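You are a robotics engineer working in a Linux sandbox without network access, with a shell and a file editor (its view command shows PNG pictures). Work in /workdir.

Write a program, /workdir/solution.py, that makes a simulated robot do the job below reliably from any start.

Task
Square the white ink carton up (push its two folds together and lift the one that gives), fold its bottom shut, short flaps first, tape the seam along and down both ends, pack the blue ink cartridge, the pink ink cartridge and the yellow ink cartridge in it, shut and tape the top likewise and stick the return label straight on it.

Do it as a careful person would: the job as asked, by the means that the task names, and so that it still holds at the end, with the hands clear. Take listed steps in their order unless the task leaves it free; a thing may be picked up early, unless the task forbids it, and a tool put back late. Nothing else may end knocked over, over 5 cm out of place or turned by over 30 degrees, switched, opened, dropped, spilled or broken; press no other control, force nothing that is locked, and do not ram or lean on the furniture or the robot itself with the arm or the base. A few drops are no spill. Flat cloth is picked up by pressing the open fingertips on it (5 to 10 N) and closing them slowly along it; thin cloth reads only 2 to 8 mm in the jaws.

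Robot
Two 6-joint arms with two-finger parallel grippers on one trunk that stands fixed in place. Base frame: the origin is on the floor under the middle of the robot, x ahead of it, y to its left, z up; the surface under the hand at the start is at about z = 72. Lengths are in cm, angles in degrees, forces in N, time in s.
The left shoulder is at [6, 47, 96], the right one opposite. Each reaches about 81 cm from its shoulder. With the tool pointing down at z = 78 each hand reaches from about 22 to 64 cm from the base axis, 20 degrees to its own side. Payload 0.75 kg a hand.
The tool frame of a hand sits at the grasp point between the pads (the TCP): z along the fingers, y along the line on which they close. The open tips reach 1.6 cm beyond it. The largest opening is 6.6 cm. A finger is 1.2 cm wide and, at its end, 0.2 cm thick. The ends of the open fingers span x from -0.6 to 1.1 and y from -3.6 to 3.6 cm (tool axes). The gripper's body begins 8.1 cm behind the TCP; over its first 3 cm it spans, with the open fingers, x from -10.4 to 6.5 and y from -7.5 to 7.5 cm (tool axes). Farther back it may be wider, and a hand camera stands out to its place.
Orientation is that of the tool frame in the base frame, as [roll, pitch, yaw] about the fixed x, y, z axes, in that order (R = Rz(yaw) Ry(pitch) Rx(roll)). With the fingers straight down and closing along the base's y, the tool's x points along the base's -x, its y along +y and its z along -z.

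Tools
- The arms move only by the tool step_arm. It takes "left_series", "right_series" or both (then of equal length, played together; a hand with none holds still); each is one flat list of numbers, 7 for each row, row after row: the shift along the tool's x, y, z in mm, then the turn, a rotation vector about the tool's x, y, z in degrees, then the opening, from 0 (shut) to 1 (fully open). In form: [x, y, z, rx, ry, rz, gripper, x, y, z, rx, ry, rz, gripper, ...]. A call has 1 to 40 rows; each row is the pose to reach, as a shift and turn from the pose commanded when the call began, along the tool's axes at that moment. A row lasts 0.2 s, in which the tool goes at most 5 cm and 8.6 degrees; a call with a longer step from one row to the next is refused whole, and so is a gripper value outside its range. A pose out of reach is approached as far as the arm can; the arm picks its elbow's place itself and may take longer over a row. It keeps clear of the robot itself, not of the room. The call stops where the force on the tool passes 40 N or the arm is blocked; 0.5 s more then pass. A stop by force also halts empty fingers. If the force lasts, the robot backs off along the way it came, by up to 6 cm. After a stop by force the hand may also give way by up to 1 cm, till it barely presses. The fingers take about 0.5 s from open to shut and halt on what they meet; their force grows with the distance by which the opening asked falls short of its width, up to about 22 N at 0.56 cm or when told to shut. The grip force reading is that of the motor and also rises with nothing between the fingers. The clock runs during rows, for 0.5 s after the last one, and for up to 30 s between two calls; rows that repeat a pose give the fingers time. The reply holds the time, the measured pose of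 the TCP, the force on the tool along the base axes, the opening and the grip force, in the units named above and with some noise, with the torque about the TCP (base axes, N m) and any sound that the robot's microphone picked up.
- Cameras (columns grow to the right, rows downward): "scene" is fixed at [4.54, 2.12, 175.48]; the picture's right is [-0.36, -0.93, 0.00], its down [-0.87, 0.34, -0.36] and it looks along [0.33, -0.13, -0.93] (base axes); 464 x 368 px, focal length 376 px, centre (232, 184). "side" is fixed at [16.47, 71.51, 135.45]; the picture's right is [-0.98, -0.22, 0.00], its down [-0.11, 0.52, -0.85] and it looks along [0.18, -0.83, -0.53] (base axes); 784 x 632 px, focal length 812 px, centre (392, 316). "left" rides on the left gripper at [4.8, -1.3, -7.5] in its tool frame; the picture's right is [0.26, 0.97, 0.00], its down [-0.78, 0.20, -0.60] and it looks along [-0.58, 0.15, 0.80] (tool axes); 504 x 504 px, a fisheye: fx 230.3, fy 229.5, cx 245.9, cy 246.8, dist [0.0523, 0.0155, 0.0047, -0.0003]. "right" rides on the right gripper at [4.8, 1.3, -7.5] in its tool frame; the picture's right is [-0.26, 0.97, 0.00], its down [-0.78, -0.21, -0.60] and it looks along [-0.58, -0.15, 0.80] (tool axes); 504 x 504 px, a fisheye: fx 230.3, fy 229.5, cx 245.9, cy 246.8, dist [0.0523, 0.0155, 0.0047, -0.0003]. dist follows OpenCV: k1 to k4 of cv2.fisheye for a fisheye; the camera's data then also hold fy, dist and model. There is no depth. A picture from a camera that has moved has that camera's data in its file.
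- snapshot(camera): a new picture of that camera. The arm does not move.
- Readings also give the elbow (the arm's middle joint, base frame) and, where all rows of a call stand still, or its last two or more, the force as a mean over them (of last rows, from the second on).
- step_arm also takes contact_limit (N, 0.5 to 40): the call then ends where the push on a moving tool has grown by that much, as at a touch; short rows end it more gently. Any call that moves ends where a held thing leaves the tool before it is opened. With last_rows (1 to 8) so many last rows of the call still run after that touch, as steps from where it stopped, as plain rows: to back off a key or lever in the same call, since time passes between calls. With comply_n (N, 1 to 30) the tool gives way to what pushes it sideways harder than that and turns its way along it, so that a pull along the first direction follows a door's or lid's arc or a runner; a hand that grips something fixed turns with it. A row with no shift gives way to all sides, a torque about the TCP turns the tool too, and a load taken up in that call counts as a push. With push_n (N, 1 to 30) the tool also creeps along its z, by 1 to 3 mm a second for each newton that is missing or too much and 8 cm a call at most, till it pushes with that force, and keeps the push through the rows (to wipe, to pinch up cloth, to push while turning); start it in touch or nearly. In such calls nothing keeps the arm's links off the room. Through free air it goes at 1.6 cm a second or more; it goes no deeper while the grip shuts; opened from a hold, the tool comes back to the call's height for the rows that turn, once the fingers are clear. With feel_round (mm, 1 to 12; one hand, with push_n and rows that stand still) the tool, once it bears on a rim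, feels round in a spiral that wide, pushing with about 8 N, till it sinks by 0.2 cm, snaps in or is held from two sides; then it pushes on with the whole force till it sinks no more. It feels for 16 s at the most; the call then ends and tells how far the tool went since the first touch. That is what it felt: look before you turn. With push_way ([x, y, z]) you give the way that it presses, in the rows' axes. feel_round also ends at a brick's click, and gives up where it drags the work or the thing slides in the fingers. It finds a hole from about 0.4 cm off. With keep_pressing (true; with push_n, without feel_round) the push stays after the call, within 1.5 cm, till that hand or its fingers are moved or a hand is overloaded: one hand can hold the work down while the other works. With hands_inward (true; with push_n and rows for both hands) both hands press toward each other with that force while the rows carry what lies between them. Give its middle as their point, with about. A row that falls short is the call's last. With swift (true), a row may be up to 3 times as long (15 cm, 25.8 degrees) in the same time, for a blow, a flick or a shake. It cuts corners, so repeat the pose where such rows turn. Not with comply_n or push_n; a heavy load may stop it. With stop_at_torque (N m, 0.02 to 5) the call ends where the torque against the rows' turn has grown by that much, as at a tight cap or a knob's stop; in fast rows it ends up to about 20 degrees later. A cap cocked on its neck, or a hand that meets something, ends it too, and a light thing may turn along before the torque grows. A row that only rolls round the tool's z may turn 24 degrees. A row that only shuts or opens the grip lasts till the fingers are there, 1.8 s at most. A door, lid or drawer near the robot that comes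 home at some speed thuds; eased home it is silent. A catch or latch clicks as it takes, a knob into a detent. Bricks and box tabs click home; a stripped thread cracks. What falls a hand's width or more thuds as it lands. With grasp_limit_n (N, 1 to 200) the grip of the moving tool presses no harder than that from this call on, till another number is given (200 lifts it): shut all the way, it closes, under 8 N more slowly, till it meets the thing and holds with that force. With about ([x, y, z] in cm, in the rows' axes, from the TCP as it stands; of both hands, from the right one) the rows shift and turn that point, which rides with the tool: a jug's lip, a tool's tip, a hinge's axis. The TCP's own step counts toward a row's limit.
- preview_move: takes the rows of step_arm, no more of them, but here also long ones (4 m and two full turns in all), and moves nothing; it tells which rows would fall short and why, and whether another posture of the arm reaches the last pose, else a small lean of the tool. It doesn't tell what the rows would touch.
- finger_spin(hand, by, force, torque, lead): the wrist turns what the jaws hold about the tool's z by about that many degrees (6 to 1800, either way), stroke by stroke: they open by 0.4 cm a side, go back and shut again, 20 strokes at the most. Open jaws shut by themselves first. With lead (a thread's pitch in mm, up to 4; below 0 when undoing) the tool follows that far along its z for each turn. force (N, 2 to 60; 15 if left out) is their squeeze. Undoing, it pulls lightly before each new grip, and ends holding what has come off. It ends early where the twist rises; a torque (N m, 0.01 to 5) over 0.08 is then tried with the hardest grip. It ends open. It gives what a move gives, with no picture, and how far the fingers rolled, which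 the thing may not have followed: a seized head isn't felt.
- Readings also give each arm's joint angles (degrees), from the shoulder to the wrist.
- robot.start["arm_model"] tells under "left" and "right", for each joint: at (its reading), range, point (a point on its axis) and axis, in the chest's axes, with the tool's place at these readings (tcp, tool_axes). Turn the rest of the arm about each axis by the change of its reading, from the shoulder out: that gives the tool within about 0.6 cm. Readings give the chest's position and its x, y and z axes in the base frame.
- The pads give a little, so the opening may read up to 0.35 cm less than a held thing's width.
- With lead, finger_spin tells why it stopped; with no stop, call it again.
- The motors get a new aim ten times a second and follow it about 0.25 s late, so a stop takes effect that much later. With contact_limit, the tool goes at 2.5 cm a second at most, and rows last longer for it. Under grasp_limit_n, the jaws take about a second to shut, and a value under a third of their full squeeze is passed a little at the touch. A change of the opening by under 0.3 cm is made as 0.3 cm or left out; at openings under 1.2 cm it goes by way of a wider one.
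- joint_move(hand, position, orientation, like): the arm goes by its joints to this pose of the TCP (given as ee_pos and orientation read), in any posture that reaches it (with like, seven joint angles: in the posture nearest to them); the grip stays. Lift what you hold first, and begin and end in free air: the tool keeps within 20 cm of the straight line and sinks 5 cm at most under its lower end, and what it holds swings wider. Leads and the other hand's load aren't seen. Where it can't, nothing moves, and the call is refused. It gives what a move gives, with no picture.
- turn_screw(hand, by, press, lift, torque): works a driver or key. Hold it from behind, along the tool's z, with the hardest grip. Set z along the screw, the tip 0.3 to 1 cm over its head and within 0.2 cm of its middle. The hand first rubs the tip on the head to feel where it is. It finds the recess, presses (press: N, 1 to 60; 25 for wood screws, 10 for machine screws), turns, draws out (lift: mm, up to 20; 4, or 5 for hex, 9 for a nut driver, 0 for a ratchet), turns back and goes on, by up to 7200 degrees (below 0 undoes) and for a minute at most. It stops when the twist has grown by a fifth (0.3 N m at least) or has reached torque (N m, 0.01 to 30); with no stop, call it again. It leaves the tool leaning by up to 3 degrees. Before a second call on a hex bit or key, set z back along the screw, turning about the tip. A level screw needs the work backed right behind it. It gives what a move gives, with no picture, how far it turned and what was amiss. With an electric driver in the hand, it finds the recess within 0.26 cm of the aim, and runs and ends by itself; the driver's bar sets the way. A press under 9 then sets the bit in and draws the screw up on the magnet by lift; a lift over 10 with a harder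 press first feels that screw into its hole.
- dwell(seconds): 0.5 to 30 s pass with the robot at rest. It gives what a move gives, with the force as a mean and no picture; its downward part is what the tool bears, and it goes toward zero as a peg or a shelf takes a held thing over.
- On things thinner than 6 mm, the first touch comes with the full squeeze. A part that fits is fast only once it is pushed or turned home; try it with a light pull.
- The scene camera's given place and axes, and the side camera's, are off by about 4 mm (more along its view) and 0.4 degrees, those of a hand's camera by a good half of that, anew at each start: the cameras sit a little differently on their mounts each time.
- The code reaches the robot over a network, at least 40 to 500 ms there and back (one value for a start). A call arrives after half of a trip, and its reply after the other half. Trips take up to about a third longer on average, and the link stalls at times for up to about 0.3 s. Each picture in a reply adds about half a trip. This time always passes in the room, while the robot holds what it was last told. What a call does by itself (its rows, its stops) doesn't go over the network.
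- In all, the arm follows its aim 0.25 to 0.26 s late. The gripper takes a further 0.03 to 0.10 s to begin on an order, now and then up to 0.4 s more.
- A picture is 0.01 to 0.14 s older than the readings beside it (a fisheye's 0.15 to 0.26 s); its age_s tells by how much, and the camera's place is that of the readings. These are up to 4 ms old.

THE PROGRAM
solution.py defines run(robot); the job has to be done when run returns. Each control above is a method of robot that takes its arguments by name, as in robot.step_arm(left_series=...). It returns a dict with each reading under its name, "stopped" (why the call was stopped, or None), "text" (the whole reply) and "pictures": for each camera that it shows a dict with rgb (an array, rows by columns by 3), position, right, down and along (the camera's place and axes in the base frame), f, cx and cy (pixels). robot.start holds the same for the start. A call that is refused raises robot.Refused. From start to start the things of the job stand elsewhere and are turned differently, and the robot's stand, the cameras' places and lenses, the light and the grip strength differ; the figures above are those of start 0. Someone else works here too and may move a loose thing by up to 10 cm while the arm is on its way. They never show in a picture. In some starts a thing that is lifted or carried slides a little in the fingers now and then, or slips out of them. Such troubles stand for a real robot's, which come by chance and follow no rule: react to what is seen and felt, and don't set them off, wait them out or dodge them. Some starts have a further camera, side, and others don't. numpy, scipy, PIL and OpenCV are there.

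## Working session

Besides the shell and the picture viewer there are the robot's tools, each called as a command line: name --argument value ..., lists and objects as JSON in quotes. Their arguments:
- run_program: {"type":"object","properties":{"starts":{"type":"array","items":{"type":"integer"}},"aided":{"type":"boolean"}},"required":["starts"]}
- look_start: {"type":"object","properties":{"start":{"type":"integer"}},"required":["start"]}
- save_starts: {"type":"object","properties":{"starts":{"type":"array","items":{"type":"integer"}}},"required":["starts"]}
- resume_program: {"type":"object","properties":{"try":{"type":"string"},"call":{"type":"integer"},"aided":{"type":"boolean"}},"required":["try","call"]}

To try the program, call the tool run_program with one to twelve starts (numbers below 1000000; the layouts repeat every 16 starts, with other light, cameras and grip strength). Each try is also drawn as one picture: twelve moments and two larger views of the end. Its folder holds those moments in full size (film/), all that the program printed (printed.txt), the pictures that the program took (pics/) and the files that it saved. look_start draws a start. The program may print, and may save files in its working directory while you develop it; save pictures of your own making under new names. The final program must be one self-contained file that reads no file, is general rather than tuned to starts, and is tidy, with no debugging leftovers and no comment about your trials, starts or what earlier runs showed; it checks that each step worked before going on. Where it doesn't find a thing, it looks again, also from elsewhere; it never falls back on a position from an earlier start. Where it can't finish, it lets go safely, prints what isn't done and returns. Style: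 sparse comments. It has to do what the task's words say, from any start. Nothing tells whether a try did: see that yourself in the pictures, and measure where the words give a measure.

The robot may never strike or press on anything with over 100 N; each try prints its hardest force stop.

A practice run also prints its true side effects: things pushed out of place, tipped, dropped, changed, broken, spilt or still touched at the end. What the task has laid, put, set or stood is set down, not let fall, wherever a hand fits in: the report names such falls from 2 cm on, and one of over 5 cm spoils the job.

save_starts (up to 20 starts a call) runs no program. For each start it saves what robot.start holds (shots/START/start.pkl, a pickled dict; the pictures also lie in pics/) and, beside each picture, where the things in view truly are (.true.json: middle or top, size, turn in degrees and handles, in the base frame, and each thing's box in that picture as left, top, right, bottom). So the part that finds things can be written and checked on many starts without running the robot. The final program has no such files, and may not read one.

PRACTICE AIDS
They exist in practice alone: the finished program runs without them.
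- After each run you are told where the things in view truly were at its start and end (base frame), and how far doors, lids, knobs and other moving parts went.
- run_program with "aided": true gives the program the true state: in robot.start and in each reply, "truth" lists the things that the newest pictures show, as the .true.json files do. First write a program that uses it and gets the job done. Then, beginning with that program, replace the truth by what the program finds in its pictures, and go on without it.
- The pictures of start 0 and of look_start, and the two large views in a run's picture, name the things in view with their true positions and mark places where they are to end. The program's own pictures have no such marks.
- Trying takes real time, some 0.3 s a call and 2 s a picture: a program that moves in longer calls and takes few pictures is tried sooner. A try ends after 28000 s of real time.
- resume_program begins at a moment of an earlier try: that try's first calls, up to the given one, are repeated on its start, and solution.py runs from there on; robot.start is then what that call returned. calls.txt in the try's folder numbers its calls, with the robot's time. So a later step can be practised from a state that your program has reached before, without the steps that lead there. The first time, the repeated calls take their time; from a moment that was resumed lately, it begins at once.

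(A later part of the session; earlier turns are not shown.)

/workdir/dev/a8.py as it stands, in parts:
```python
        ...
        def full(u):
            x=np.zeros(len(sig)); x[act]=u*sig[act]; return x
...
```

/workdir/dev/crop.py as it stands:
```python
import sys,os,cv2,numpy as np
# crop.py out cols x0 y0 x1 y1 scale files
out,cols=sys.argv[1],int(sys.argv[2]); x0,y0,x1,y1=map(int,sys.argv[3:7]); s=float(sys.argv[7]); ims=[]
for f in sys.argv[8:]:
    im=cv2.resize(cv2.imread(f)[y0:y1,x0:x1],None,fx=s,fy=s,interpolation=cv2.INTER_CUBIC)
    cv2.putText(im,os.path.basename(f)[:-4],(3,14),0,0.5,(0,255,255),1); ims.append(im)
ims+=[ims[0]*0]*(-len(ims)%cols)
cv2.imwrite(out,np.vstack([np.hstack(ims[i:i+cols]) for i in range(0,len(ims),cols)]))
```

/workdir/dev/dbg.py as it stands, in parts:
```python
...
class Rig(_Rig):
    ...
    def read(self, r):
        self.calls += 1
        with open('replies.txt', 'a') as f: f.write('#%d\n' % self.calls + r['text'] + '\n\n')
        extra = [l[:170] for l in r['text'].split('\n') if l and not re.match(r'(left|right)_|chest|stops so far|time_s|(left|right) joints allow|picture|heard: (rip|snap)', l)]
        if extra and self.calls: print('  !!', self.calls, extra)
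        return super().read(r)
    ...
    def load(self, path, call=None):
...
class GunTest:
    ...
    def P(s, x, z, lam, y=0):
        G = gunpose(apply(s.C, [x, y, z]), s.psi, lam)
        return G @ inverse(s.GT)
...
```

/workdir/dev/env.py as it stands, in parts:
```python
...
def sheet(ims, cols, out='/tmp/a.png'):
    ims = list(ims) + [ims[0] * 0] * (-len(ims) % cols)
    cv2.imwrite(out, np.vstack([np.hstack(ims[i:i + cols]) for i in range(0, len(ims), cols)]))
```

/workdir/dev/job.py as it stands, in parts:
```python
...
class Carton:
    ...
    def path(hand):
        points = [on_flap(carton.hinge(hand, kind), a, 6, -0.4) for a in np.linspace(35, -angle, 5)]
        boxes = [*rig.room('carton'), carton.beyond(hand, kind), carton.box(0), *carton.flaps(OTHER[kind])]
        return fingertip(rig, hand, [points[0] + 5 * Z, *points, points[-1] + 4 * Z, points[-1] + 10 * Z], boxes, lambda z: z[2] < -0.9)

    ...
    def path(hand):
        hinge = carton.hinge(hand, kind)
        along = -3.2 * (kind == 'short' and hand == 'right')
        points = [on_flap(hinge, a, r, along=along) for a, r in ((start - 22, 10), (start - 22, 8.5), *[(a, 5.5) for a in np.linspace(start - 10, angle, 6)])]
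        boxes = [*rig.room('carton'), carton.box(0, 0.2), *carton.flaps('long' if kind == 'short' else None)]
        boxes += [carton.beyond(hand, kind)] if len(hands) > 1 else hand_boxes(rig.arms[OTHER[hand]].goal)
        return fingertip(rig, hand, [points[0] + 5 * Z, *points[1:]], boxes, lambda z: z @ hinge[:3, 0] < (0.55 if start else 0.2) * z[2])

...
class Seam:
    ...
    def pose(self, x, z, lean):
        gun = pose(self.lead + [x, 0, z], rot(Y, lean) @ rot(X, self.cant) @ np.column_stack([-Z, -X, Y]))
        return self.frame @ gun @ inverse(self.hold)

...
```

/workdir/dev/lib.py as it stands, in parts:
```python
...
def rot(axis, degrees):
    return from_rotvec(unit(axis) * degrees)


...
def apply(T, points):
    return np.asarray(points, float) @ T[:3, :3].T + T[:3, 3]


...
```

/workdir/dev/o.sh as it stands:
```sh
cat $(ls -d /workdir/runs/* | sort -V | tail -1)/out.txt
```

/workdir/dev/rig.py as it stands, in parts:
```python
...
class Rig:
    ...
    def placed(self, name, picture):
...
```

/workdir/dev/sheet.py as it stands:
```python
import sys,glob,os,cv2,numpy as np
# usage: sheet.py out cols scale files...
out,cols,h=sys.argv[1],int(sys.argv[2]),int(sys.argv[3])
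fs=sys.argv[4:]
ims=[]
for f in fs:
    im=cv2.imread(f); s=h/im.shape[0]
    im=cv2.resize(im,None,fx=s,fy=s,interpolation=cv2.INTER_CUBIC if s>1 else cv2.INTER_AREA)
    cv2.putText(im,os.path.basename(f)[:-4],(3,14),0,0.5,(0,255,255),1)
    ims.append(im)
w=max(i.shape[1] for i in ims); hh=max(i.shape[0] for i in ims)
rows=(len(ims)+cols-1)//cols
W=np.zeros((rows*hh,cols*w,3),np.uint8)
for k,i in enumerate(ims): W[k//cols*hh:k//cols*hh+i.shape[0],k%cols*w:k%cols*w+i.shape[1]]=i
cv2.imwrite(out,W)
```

resume_program --try "067_start11" --call 598 --aided true

```text
start 11: the program ran to its end; ended at 1208 s after 44 calls; force stops 0; side effects: none; picture: runs/068_start11/film.png
truly, at the start (base frame, cm): blue ink cartridge middle [34.3, -34.0, 74.6], turned 3.0 degrees; white ink carton inside top [43.3, 0.0, 79.8], turned -90.0 degrees; pink ink cartridge middle [56.4, -33.7, 74.6], turned -82.0 degrees; yellow ink cartridge middle [47.7, -34.0, 74.6], turned 2.0 degrees; return label middle [55.3, 25.5, 79.5], turned -90.0 degrees; white ink carton left bottom flap middle [39.3, 3.5, 72.8], turned to 0.0 degrees (shut 90.0, open 0.0); white ink carton front bottom flap middle [38.9, 0.0, 72.2], turned to 0.0 degrees (shut 90.0, open 0.0); white ink carton left wall middle [47.8, 3.5, 72.8], turned to 2.0 degrees (shut 90.0, open 0.0); white ink carton right bottom flap middle [39.3, -18.5, 72.4], turned to -0.0 degrees (shut 90.0, open 0.0); white ink carton back bottom flap middle [38.9, -15.0, 73.1], turned to 0.0 degrees (shut 90.0, open 0.0); white ink carton left top flap middle [56.3, 3.5, 72.8], turned to 0.0 degrees (shut 90.0, open 0.0); white ink carton right wall middle [47.8, -18.5, 72.4], turned to 2.0 degrees (shut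 90.0, open 0.0); white ink carton back wall middle [47.8, -15.0, 73.1], turned to 178.0 degrees (shut 90.0, open 0.0); white ink carton front top flap middle [56.7, 0.0, 72.2], turned to 0.0 degrees (shut 90.0, open 0.0); blue tape gun middle [51.2, -47.3, 74.9], turned -2.0 degrees; label feeder middle [57.9, 25.5, 75.7], turned -90.0 degrees
truly, at the end (base frame, cm): white ink carton middle [38.7, 3.9, 77.2], turned -35.0 degrees; white ink carton inside top [34.3, -2.4, 72.8], turned -35.0 degrees; return label middle [36.0, -0.1, 82.6], turned -125.0 degrees; blue tape gun middle [51.7, -46.0, 74.9], turned 8.0 degrees
truly, parts that move: white ink carton left bottom flap turns from 90 (shut) to 0 (open) degrees: 0 at the start, 0 to 89.7 on the way, 89.7 at the end; white ink carton front bottom flap turns from 90 (shut) to 0 (open) degrees: 0 at the start, 0 to 90 on the way, 90 at the end; white ink carton left wall turns from 90 (shut) to 0 (open) degrees: 2 at the start, 2 to 87.4 on the way, 87.4 at the end; white ink carton right bottom flap turns from 90 (shut) to 0 (open) degrees: -0 at the start, -0 to -0 on the way, -0 at the end; white ink carton back bottom flap turns from 90 (shut) to 0 (open) degrees: 0 at the start, 0 to 0 on the way, 0 at the end; white ink carton left top flap turns from 90 (shut) to 0 (open) degrees: 0 at the start, 0 to 93.3 on the way, 93.3 at the end; white ink carton right wall turns from 90 (shut) to 0 (open) degrees: 2 at the start, 2 to 87.4 on the way, 87.4 at the end; white ink carton back wall turns from 90 (shut) to 0 (open) degrees: 178 at the start, 92.6 to 178 on the way, 92.6 at the end
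```

```bash
cd /workdir; bash dev/o.sh | cut -c1-150; cd runs/068_start11; python3 ../../dev/crop.py /tmp/a.png 5 290 170 540 420 1.2 0*_side.png 1*_side.png
```

```text
01over l 37.1,-1.0,90.5 lag 0.0,-0.0,0.0 F -2,2,-0 | r 29.7,-52.0,107.8 lag -0.1,0.0,-0.1 F -1,0,0 |  C=[42.2, 1.5, 77.2]/-35/90 bt=90 ft=90 lt=93 LW=
     label [-1.12 -2.6   5.13] 0.0 39 [84.3, 91.0] op 0.0 
02touch l 37.5,-1.1,88.2 lag -0.1,-0.0,-0.0 F -1,1,-1 | r 29.7,-52.0,107.8 lag -0.1,0.0,-0.1 F 0,-0,0 |  C=[42.2, 1.5, 77.2]/-35/90 bt=90 ft=90 lt=93 
     label [-1.59 -2.81  3.13] 0.0 35 [82.5, 88.6] op 0.0 
03a20 l 36.1,-0.2,85.8 lag 0.0,-0.0,0.2 F -0,0,-2 | r 29.7,-52.0,107.8 lag -0.1,0.0,-0.1 F -0,-0,-0 |  C=[42.2, 1.5, 77.2]/-35/90 bt=90 ft=90 lt=93 LW
     label [-0.56 -2.7   1.83] 0.0 19 [82.5, 86.2] op 0.0 
04a12 l 35.9,0.2,84.5 lag -0.1,-0.1,0.1 F -1,1,-1 | r 29.7,-52.0,107.8 lag -0.1,0.0,-0.1 F -0,-0,-0 |  C=[42.2, 1.5, 77.2]/-35/90 bt=90 ft=90 lt=93 LW
     label [-0.28 -2.75  1.23] 0.0 9 [82.5, 84.9] op 0.0 
  choose stages ['right'] [10  0] 0.96
05press l 35.9,0.1,84.6 lag -0.1,-0.1,0.0 F -1,2,0 | r 43.5,-5.3,82.7 lag -0.1,0.0,-0.2 F -4,-3,5 |  C=[42.2, 1.4, 77.2]/-35/90 bt=90 ft=90 lt=93 LW=8
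     label [-0.37 -2.81  1.23] 0.0 13 [82.5, 85.0] op 0.0 
06wiped l 35.8,0.1,83.8 lag -0.1,-0.0,-0.0 F -1,0,-1 | r 39.5,-2.6,82.7 lag -0.5,0.3,-0.3 F -4,-8,3 |  C=[42.1, 1.4, 77.2]/-35/90 bt=90 ft=90 lt=93 LW
     label [-0.28 -2.75  0.83] 0.0 0 [82.5, 84.2] op 0.0 
checkpoint wiped call 622
07opened l 35.8,0.1,83.8 lag -0.2,-0.0,-0.1 F 0,-2,0 | r 39.5,-2.5,82.7 lag -0.5,0.3,-0.2 F -5,-7,3 |  C=[42.1, 1.5, 77.2]/-35/90 bt=90 fb=90 ft=90 lb
     label [-0.14 -2.77  0.53] 0.0 0 [82.5, 83.6] op 1.61 
08back l 33.4,1.9,84.4 lag -0.2,-0.1,0.2 F 0,-2,-1 | r 39.4,-2.4,82.7 lag -0.5,0.2,-0.2 F -2,-5,4 |  C=[42.1, 1.5, 77.2]/-35/90 bt=90 ft=90 lt=93 LW=8
     label [-0.01 -2.8   0.13] 0.0 0 [82.5, 82.7] op 1.61 
09away l 27.4,5.8,90.2 lag 0.1,-0.0,0.3 F -0,0,-2 | r 39.4,-2.4,82.7 lag -0.5,0.2,-0.2 F -3,-5,5 |  C=[42.1, 1.5, 77.2]/-35/90 bt=90 ft=90 lt=93 LW=87
     label [-0.01 -2.8   0.13] 0.0 0 [82.5, 82.7] op 1.61 
10done l 27.5,5.8,90.3 lag 0.0,0.0,0.2 F 0,-1,-2 | r 35.3,0.4,90.2 lag -0.1,0.1,0.2 F 2,2,0 |  C=[38.7, 3.9, 77.2]/-35/90 bt=90 ft=90 lt=93 LW=87 rt=9
     label [ 4.16 -2.82  0.13] 0.0 0 [82.5, 82.7] op 1.61 
11end l 30.1,51.9,108.4 lag -0.2,0.1,-0.3 F 1,0,2 | r 30.2,-51.8,108.2 lag -0.3,-0.2,-0.2 F 1,-2,1 |  C=[38.7, 3.9, 77.2]/-35/90
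     label [ 4.16 -2.82  0.13] 0.0 0 [82.5, 82.7] op 1.61 
```

View /tmp/a.png

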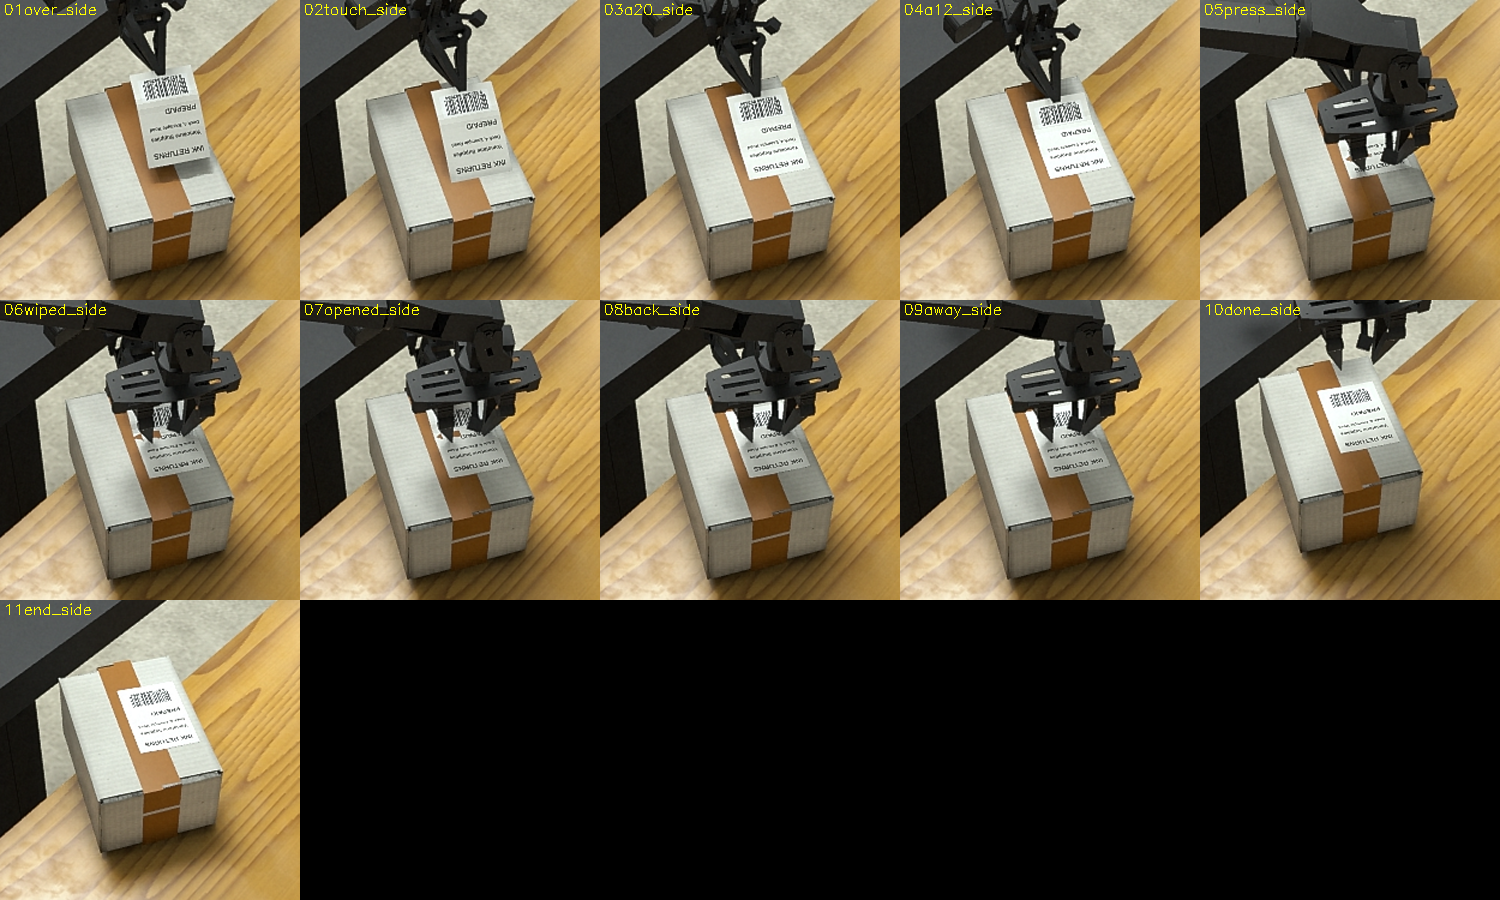

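```bash
cd /workdir; for f in e10 e11 e12; do echo "### $f"; cat dev/$f.py; done; for r in 021 022 023 024; do echo == $r; cut -c1-200 runs/${r}_start11/out.txt; done
cat > /tmp/l.py <<'EOF'
exec(open('/workdir/dev/env.py').read())
ims=[]
for s in range(16):
    T=json.load(open(f'shots/{s}/pics/000_scene.true.json'))['things']
    for c in ('side','left','right'):
        f=f'shots/{s}/pics/000_{c}.true.json'
        if os.path.exists(f): T+=[t for t in json.load(open(f))['things'] if t['name'] not in [u['name'] for u in T]]
    im=np.full((300,400,3),255,np.uint8)
    px=lambda P:np.int32(np.column_stack([200-P[:,1]*3.2,300-(P[:,0]-0)*3.2]))
    def rect(F,lo,hi,col): cv2.polylines(im,[px(apply(F,[[lo[0],lo[1],0],[hi[0],lo[1],0],[hi[0],hi[1],0],[lo[0],hi[1],0]]))],True,col,1)
    for t in T:
        if t['name']=='white ink carton inside':
            R=rot(Z,t['yaw']+90); F=pose(np.array([*t['top'][:2],72])+R@X*4.5,R)
            rect(F,(-12.5,-26),(12.5,11),(0,0,0)); rect(F,(-4.7,-11),(4.7,11),(0,150,0))
        elif 'size' in t and 'centre' in t:
            h=np.array(t['size'])/2; rect(placed(*t['centre'],t['yaw']),-h,h,(255,0,0))
    rect(np.eye(4),(0,-70),(15,70),(100,100,100))
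    cv2.putText(im,str(s),(5,20),0,.7,(0,0,255),2)
    ims.append(im)
sheet(ims,4)
EOF
python3 /tmp/l.py
```

```text
### e10
PARK = {'left': np.array([-5., -25, 110, 0, 85, 0]), 'right': np.array([5., -25, 110, 0, 85, 0])}
def run(robot):
    rig = Rig(robot)
    rng = np.random.default_rng(3)
    rig.go(**PARK, grip={'left': 1, 'right': 1})
    rig.snap('scene', 'c00'); rig.snap('side', 'c00')
    for h, s in (('left', 1), ('right', -1)):
        Q = []
        while len(Q) < 30:
            p = np.array([rng.uniform(28, 46), s * rng.uniform(-12, 40), rng.uniform(86, 108)])
            az = math.degrees(math.atan2(*(p - SHOULDER[h])[1::-1]))
            T = pose(p, toward(az + rng.uniform(-70, 70), rng.uniform(-10, 75), rng.uniform(-120, 120)))
            q = best_joints(h, T, PARK[h])
            hit = p + T[:3, 2] * (72 - p[2]) / T[2, 2]
            pts = apply(T, [[-11, 0, -11], [6.5, 0, -8], [0, 7.5, -9], [0, -7.5, -9], [0, 0, -20]])
            if q[4] > 22 and not overrun(q, 15).any() and solve_joints(h, T, q)[1] > 3 and 28 < hit[0] < 75 and abs(hit[1]) < 60 and pts[:, 2].min() > 89 and pts[:, 0].max() < 52:
                Q.append(q)
        q = PARK[h]
        for k in range(len(Q)):
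            q = Q.pop(int(np.argmin([np.abs(p - q).max() for p in Q])))
            rig.go(**{h: q}, speed=4, turn=7.5, hold=1)
            rig.snap(h, 'c%02d' % k)
        rig.go(**{h: PARK[h]})
### e11
def run(robot):
    rig = Rig(robot)
    print(calibrate(rig))
    rig.go(**PARKED)
    rig.save('cal')
### e12
def run(robot):
    rig = Rig(robot)
    rig.load('018_start11/ck_cal.pkl')
    C = flat_frame(rig.snap('scene', 's'))
    RL, RR = toward(-90, 28, -90), toward(90, 31, 90)
    PL = lambda y, z: C @ tip_pose([-3.9, y, z], RL)
    PR = lambda y, z: C @ tip_pose([-4.1, y, z], RR)
    R = lambda t, c=None: rep(rig, t, c, frame=C)
    rig.swing(left=PL(12.5, 12), right=PR(-27.3, 12), grip={'left': 0, 'right': 0})
    rig.go(left=PL(12.5, 2), right=PR(-27.3, 2), speed=1.5)
    rig.learn(*HANDS)
    rig.go(left=PL(12.5, 0), right=PR(-27.3, .3), speed=.6)
    R('a0', 'left right')
    rig.go(left=PL(11.4, 0), right=PR(-26.2, .3), speed=.4)
    R('a1')
    for d in (.4, .8, 1.2, 1.6, 2, 2.5, 3):
        rig.go(left=PL(11.4 - min(d, 1) * .6, -.1), right=PR(-26.2 + d, .3 + d * .8), speed=.4)
        R('d%.1f' % d)
    R('a3', 'left right side')
    rig.save('sq')
== 021
  !! near right yellow ink cartridge 0.1
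  !! near right yellow ink cartridge -0.3
a0 l -3.8,12.5,0.1 lag -0.1,0.0,-0.1 F -0,0,2 | r -4.1,-27.3,0.1 lag 0.0,0.0,0.2 F -0,-0,0 |  C=[47.8, 0.0, 72.2]/-90/0 LW=2
  !! near right yellow ink cartridge -0.2
a1 l -3.8,11.4,0.2 lag -0.1,-0.0,-0.2 F 1,-1,0 | r -4.1,-26.2,0.2 lag -0.0,-0.0,0.1 F -0,-0,-0 |  C=[47.8, 0.0, 72.2]/-90/0 LW=2
  !! near right yellow ink cartridge -0.2
d0.4 l -3.8,11.3,0.1 lag -0.1,-0.1,-0.2 F -3,3,4 | r -4.0,-26.0,0.3 lag -0.1,0.2,0.3 F 4,-2,-2 |  C=[48.0, 0.2, 72.2]/-90/0 LW=2
  !! near right yellow ink cartridge 0.1
d0.8 l -3.6,11.3,0.1 lag -0.3,-0.4,-0.2 F 1,3,1 | r -4.0,-26.0,0.6 lag -0.1,0.6,0.4 F 3,-5,-3 |  C=[48.2, 0.2, 72.3]/-91/1 LW=2
d1.2 l -3.5,11.4,0.1 lag -0.4,-0.6,-0.2 F -2,8,0 | r -3.8,-25.9,0.9 lag -0.3,0.9,0.4 F 3,-7,-1 |  C=[48.3, 0.3, 72.4]/-90/1 LW=2
d1.6 l -3.3,11.6,0.1 lag -0.6,-0.8,-0.2 F -2,10,2 | r -4.0,-25.7,1.0 lag -0.1,1.1,0.6 F -4,-9,-1 |  C=[48.3, 0.4, 72.4]/-91/1 LW=2
d2.0 l -3.3,11.6,0.1 lag -0.6,-0.8,-0.2 F -1,10,5 | r -3.8,-25.7,1.2 lag -0.3,1.5,0.7 F 0,-12,-1 |  C=[48.4, 0.5, 72.5]/-91/2 LW=2
d2.5 l -3.2,11.7,0.1 lag -0.7,-0.9,-0.2 F -2,12,6 | r -3.7,-25.5,1.5 lag -0.4,1.8,0.8 F 3,-15,-1 |  C=[48.5, 0.6, 72.6]/-91/2 LW=2
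d3.0 l -3.1,11.9,0.1 lag -0.8,-1.1,-0.2 F -2,14,8 | r -3.6,-25.4,1.8 lag -0.5,2.2,0.9 F 2,-18,0 |  C=[48.6, 0.8, 72.7]/-91/3 LW=2
a3 l -3.1,11.9,0.1 lag -0.8,-1.1,-0.2 F -2,14,8 | r -3.6,-25.4,1.8 lag -0.5,2.2,0.9 F 2,-18,0 |  C=[48.6, 0.8, 72.7]/-91/3 LW=2
checkpoint sq call 44
== 022
d0.5 l -3.0,11.9,0.1 lag -0.9,-1.4,-0.2 F -4,16,10 | r -3.4,-25.3,2.1 lag -0.7,2.5,0.9 F 3,-19,-2 |  LW=2
    wall [2.0, 178.0]
d1.0 l -3.0,12.0,0.1 lag -0.9,-1.7,-0.2 F -7,19,12 | r -3.2,-25.2,2.4 lag -0.9,2.8,0.9 F 3,-22,-0 |  LW=2
    wall [2.0, 178.0]
d1.5 l -2.9,12.0,0.1 lag -1.0,-1.9,-0.2 F -5,21,11 | r -3.1,-25.0,2.8 lag -1.0,3.0,0.8 F -2,-27,2 |  LW=12
    wall [12.1, 167.9]
d2.0 l -2.7,11.9,0.1 lag -1.2,-2.1,-0.2 F -7,26,11 | r -2.8,-25.0,3.1 lag -1.3,3.4,0.8 F -1,-26,2 |  LW=13
    wall [13.4, 166.7]
  !! 49 ['stopped in row 3 (left hand): the force on the tool passed its limit at 40 N (the readings are from after the stop); the commanded pose is now the measured one']
d2.5 l -2.7,11.9,0.1 lag -0.0,0.0,-0.0 F -1,2,5 | r -2.6,-25.2,3.3 lag 0.0,-0.0,-0.0 F 0,-2,0 |  LW=7
    wall [6.8, 173.2]
a3 l -2.7,11.9,0.1 lag -0.0,0.0,-0.0 F -1,2,5 | r -2.6,-25.2,3.3 lag 0.0,-0.0,-0.0 F 0,-2,0 |  LW=6
    wall [6.8, 173.2]
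checkpoint sq call 50
== 023
a15 l -2.3,12.4,0.1 lag -0.4,-0.7,-0.1 F -4,6,2 | r -2.5,-24.7,3.6 lag -0.1,0.5,0.4 F -0,-5,-1 |  C=[49.5, 1.4, 72.9]/-90/4 LW=6
a20 l -2.2,12.4,0.1 lag -0.5,-0.7,-0.1 F -4,8,3 | r -2.5,-24.5,4.7 lag -0.1,0.8,0.5 F 1,-8,-1 |  C=[49.6, 1.5, 73.2]/-90/5 LW=6
a30 l -1.8,12.8,0.1 lag -0.9,-1.1,-0.1 F -1,10,3 | r -2.3,-23.7,7.0 lag -0.3,1.2,0.4 F 0,-10,0 |  C=[49.9, 1.9, 73.9]/-91/9 LW=6
a45 l -1.8,12.8,0.1 lag -0.9,-1.1,-0.1 F -1,10,4 | r -2.2,-20.6,10.1 lag -0.4,0.7,-0.0 F -1,-8,4 |  C=[49.9, 1.7, 72.2]/-91/0 LW=44
a60 l -2.1,12.5,0.2 lag -0.6,-0.8,-0.2 F -0,4,0 | r -2.3,-17.2,12.6 lag -0.3,0.2,-0.3 F 1,-2,2 |  C=[49.7, 1.2, 72.2]/-90/0 LW=63
checkpoint a60 call 60
a3 l -2.1,12.5,0.2 lag -0.6,-0.8,-0.2 F -0,4,0 | r -2.3,-17.2,12.6 lag -0.3,0.2,-0.3 F 1,-2,2 |  C=[49.7, 1.2, 72.2]/-90/0 LW=63
b50 l -2.2,12.3,0.1 lag -0.5,-0.6,-0.1 F -1,3,1 | r -2.5,-19.0,10.9 lag -0.1,0.0,-0.0 F -1,-1,-1 |  C=[49.6, 1.1, 72.2]/-90/0 LW=55
b40 l -2.2,12.2,0.1 lag -0.5,-0.5,-0.1 F -0,3,0 | r -2.4,-20.8,9.1 lag -0.2,0.1,0.1 F 1,-3,1 |  C=[49.6, 1.1, 72.2]/-90/0 LW=45
b30 l -2.2,12.2,0.1 lag -0.5,-0.5,-0.1 F -0,3,1 | r -2.5,-22.5,7.0 lag -0.1,0.4,0.2 F -1,-4,2 |  C=[49.6, 1.1, 72.2]/-90/0 LW=35
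b20 l -2.2,12.2,0.1 lag -0.5,-0.5,-0.1 F -1,4,1 | r -2.3,-23.6,5.0 lag -0.3,0.4,0.0 F 0,-4,0 |  C=[49.7, 1.2, 72.2]/-90/0 LW=26
== 024cut: runs/024_start11/out.txt: No such file or directory
```

View /tmp/a.png

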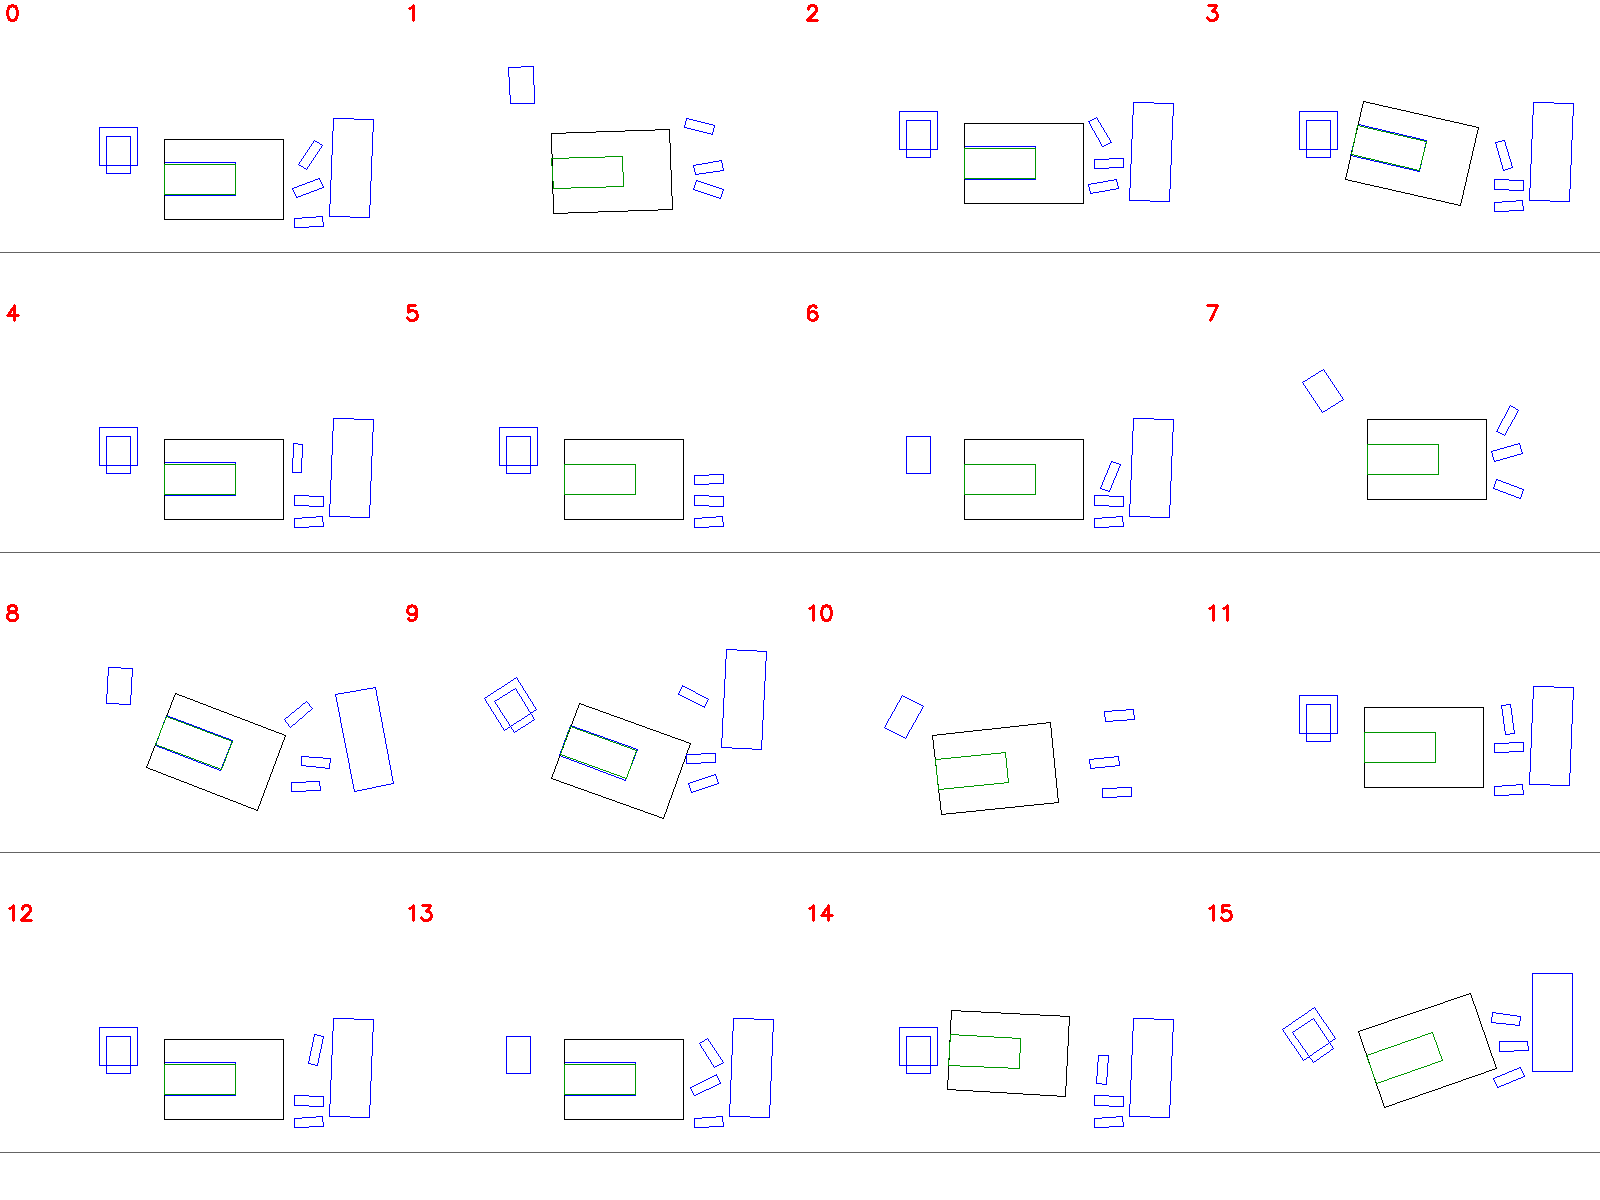

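```bash
cd /workdir; for r in 033 037; do echo == $r; cut -c1-190 runs/${r}_start11/out.txt; done; cd runs/037_start11; ls *side.png; python3 ../../dev/sheet.py /tmp/a.png 3 400 shut_side.png hang_side.png down_side.png stood_side.png s0_scene.png s_scene.png
```

```text
== 033
  !! near left label feeder -0.9
tilt l -2.4,12.3,0.3 lag 0.1,-0.0,-0.2 F -6,2,5 | r -2.3,-17.2,12.6 lag -0.3,0.2,-0.3 F 0,-3,1 |  C=[49.5, 1.2, 72.3]/-90/1 LW=63
a70 l -2.4,12.4,0.4 lag 0.1,-0.1,-0.3 F -7,2,5 | r -2.3,-14.8,12.8 lag -0.1,0.2,0.1 F -1,-2,1 |  C=[49.5, 1.3, 72.4]/-90/1 LW=73
a80 l -2.3,12.4,0.4 lag -0.0,-0.1,-0.3 F -6,1,4 | r -2.2,-12.5,13.3 lag -0.2,0.1,0.2 F 2,-1,0 |  C=[49.5, 1.2, 72.5]/-90/2 LW=81
a88 l -2.3,12.4,0.4 lag -0.0,-0.1,-0.3 F -5,2,3 | r -2.3,-10.7,13.5 lag -0.1,0.2,0.1 F -2,-3,0 |  C=[49.4, 1.2, 72.8]/-91/2 LW=88
checkpoint a90 call 68
a3 l -2.3,12.4,0.4 lag -0.0,-0.1,-0.3 F -5,2,3 | r -2.3,-10.7,13.5 lag -0.1,0.2,0.1 F -2,-3,0 |  C=[49.4, 1.2, 72.8]/-91/2 LW=88
b75 l -2.2,12.4,0.5 lag -0.1,-0.1,-0.4 F -5,1,4 | r -2.5,-13.7,13.5 lag 0.1,0.1,0.2 F -1,-2,-1 |  C=[49.4, 1.2, 73.0]/-91/3 LW=73
b60 l -2.2,12.4,0.5 lag -0.1,-0.1,-0.4 F -4,-0,3 | r -2.5,-16.8,12.1 lag 0.1,-0.2,0.2 F 1,-0,-1 |  C=[49.5, 1.3, 73.0]/-90/3 LW=60
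b50 l -2.2,12.4,0.5 lag -0.1,-0.1,-0.4 F -4,2,3 | r -2.3,-18.8,10.7 lag -0.1,-0.2,0.3 F 3,2,-2 |  C=[49.6, 1.2, 72.3]/-90/1 LW=54
b40 l -2.2,12.4,0.5 lag -0.1,-0.1,-0.4 F -3,1,4 | r -2.6,-20.6,9.0 lag 0.2,-0.1,0.2 F -1,-1,-1 |  C=[49.6, 1.2, 72.2]/-90/0 LW=45
b30 l -2.2,12.3,0.5 lag -0.1,-0.0,-0.4 F -3,2,4 | r -2.4,-22.0,7.1 lag -0.0,-0.1,0.1 F 0,-0,-0 |  C=[49.6, 1.3, 72.2]/-90/0 LW=37
b20 l -2.2,12.3,0.5 lag -0.1,-0.0,-0.4 F -3,0,3 | r -2.5,-23.1,4.9 lag 0.1,-0.1,0.1 F 1,0,-1 |  C=[49.7, 1.3, 72.2]/-90/0 LW=35
free l -2.2,12.3,0.5 lag -0.1,-0.0,-0.4 F -3,-1,3 | r -2.6,-26.8,6.1 lag 0.2,-0.1,0.3 F 1,0,-1 |  C=[49.7, 1.3, 72.2]/-90/0 LW=35
free10 l -2.2,12.3,0.5 lag -0.1,-0.0,-0.4 F -2,-1,3 | r -2.5,-26.8,6.1 lag 0.1,-0.1,0.2 F 1,0,-1 |  C=[49.7, 1.3, 72.2]/-90/0 LW=35
== 037
  !! near left label feeder -0.4
shut l 29.6,52.1,107.8 lag 0.2,-0.0,0.2 F 1,0,1 | r 40.2,-5.6,89.3 lag 0.3,-0.1,0.1 F 0,0,-1 |  C=[46.4, 0.1, 76.1]/-89/20 bb=-2 ft=2 lt=-1 LW=40
0.23
hang l 29.6,52.1,107.8 lag 0.3,-0.0,0.3 F 2,-0,-1 | r 43.5,-3.5,97.6 lag 0.4,-0.6,-0.2 F 4,6,2 |  C=[33.9, 4.3, 86.7]/-110/89 bb=-1 ft=1 lt=-1 LW=49
[ 48.04  42.12  38.89   3.5   89.26 -21.83]
down l 29.6,52.1,107.8 lag 0.3,-0.0,0.3 F 1,1,0 | r 43.6,-3.5,95.4 lag 0.4,-0.5,-1.0 F -0,0,1 |  C=[33.9, 4.2, 84.7]/-109/90 ft=1 lt=-1 LW=48
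stood l 29.6,52.1,107.8 lag 0.3,-0.0,0.3 F 1,-0,0 | r 43.2,-4.7,101.3 lag 0.4,-0.5,-0.0 F 7,7,4 |  C=[34.1, 4.3, 84.6]/-109/90 lt=-1 LW=47
checkpoint stood call 97
[37.68 14.7  72.  ] [ 37.58 -19.33  72.  ] 47.1
pre l 37.3,18.0,83.7 lag 0.0,0.0,0.0 F -2,-0,1 | r 37.7,-22.1,84.2 lag -0.0,-0.0,-0.1 F 1,0,-2 |  C=[34.1, 4.3, 84.6]/-109/90 ft=1 lt=-1 LW=47
t47 l 39.0,11.8,84.1 lag -1.0,-0.9,-0.1 F 0,14,3 | r 38.1,-16.6,84.0 lag -0.8,1.0,-0.0 F -1,-14,4 |  C=[34.4, 4.2, 84.6]/-112/90 bt=2 lt=-1 LW=52
t70 l 39.1,11.7,84.1 lag -1.1,-1.0,-0.1 F -2,16,3 | r 38.3,-16.4,84.0 lag -1.0,1.1,-0.0 F -2,-16,1 |  C=[34.3, 4.1, 84.6]/-113/90 bt=2 lt=-1 LW=55
t90 l 39.8,11.0,84.0 lag -1.8,-1.7,-0.0 F -2,26,6 | r 39.1,-16.0,84.0 lag -1.8,2.0,-0.0 F 6,-25,4 |  C=[34.5, 3.5, 84.6]/-116/90 bt=3 lt=-1 LW=65
  !! 108 ['stopped in row 4 (left hand): the held thing left the tool; the commanded pose is now the measured one']
t110 l 38.6,7.7,84.4 lag -0.0,-0.0,-0.0 F -0,2,0 | r 37.4,-12.5,84.0 lag -0.0,0.0,0.0 F 0,-0,-0 |  C=[30.7, 0.3, 84.6]/-134/90 bt=1 lt=-1 LW=115
t125 l 38.3,6.0,84.0 lag -0.3,-0.1,-0.0 F 2,1,-2 | r 37.2,-10.9,83.7 lag 0.1,0.3,0.3 F -2,-2,1 |  C=[30.1, -1.0, 84.6]/-138/90 bt=1 lt=-1 LW=129
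t135 l 38.5,5.0,84.2 lag -0.6,-0.2,-0.2 F 1,2,-0 | r 37.3,-10.0,83.6 lag 0.0,0.5,0.4 F 0,-4,-1 |  C=[30.3, -1.0, 84.7]/-144/90 bt=1 lt=-1 LW=135
b110 l 38.3,7.6,84.2 lag -0.3,-0.1,-0.2 F 1,0,-0 | r 37.3,-12.3,83.6 lag 0.0,0.1,0.4 F 2,-0,-1 |  C=[30.6, 0.4, 84.6]/-137/90 bt=1 lt=-1 LW=117
b95 l 38.0,9.1,84.0 lag -0.0,-0.1,-0.0 F -2,1,0 | r 37.4,-13.7,83.8 lag -0.1,0.1,0.2 F 1,1,-1 |  C=[30.7, 1.1, 84.6]/-129/90 bt=1 lt=-1 LW=104
b80 l 38.0,10.0,84.2 lag -0.1,0.1,-0.2 F 1,-1,-1 | r 37.3,-14.7,83.9 lag 0.0,-0.0,0.1 F 4,2,-1 |  C=[30.9, 1.8, 84.6]/-126/90 bt=1 lt=-1 LW=94
free l 37.4,14.0,83.9 lag -0.0,0.1,0.1 F -1,0,-2 | r 37.9,-18.7,83.8 lag 0.0,0.0,0.2 F 3,1,-2 |  C=[30.9, 1.8, 84.6]/-126/90 bt=1 lt=-1 LW=94
checkpoint square call 121
down_side.png
free_side.png
hang_side.png
shut_side.png
stood_side.png
```

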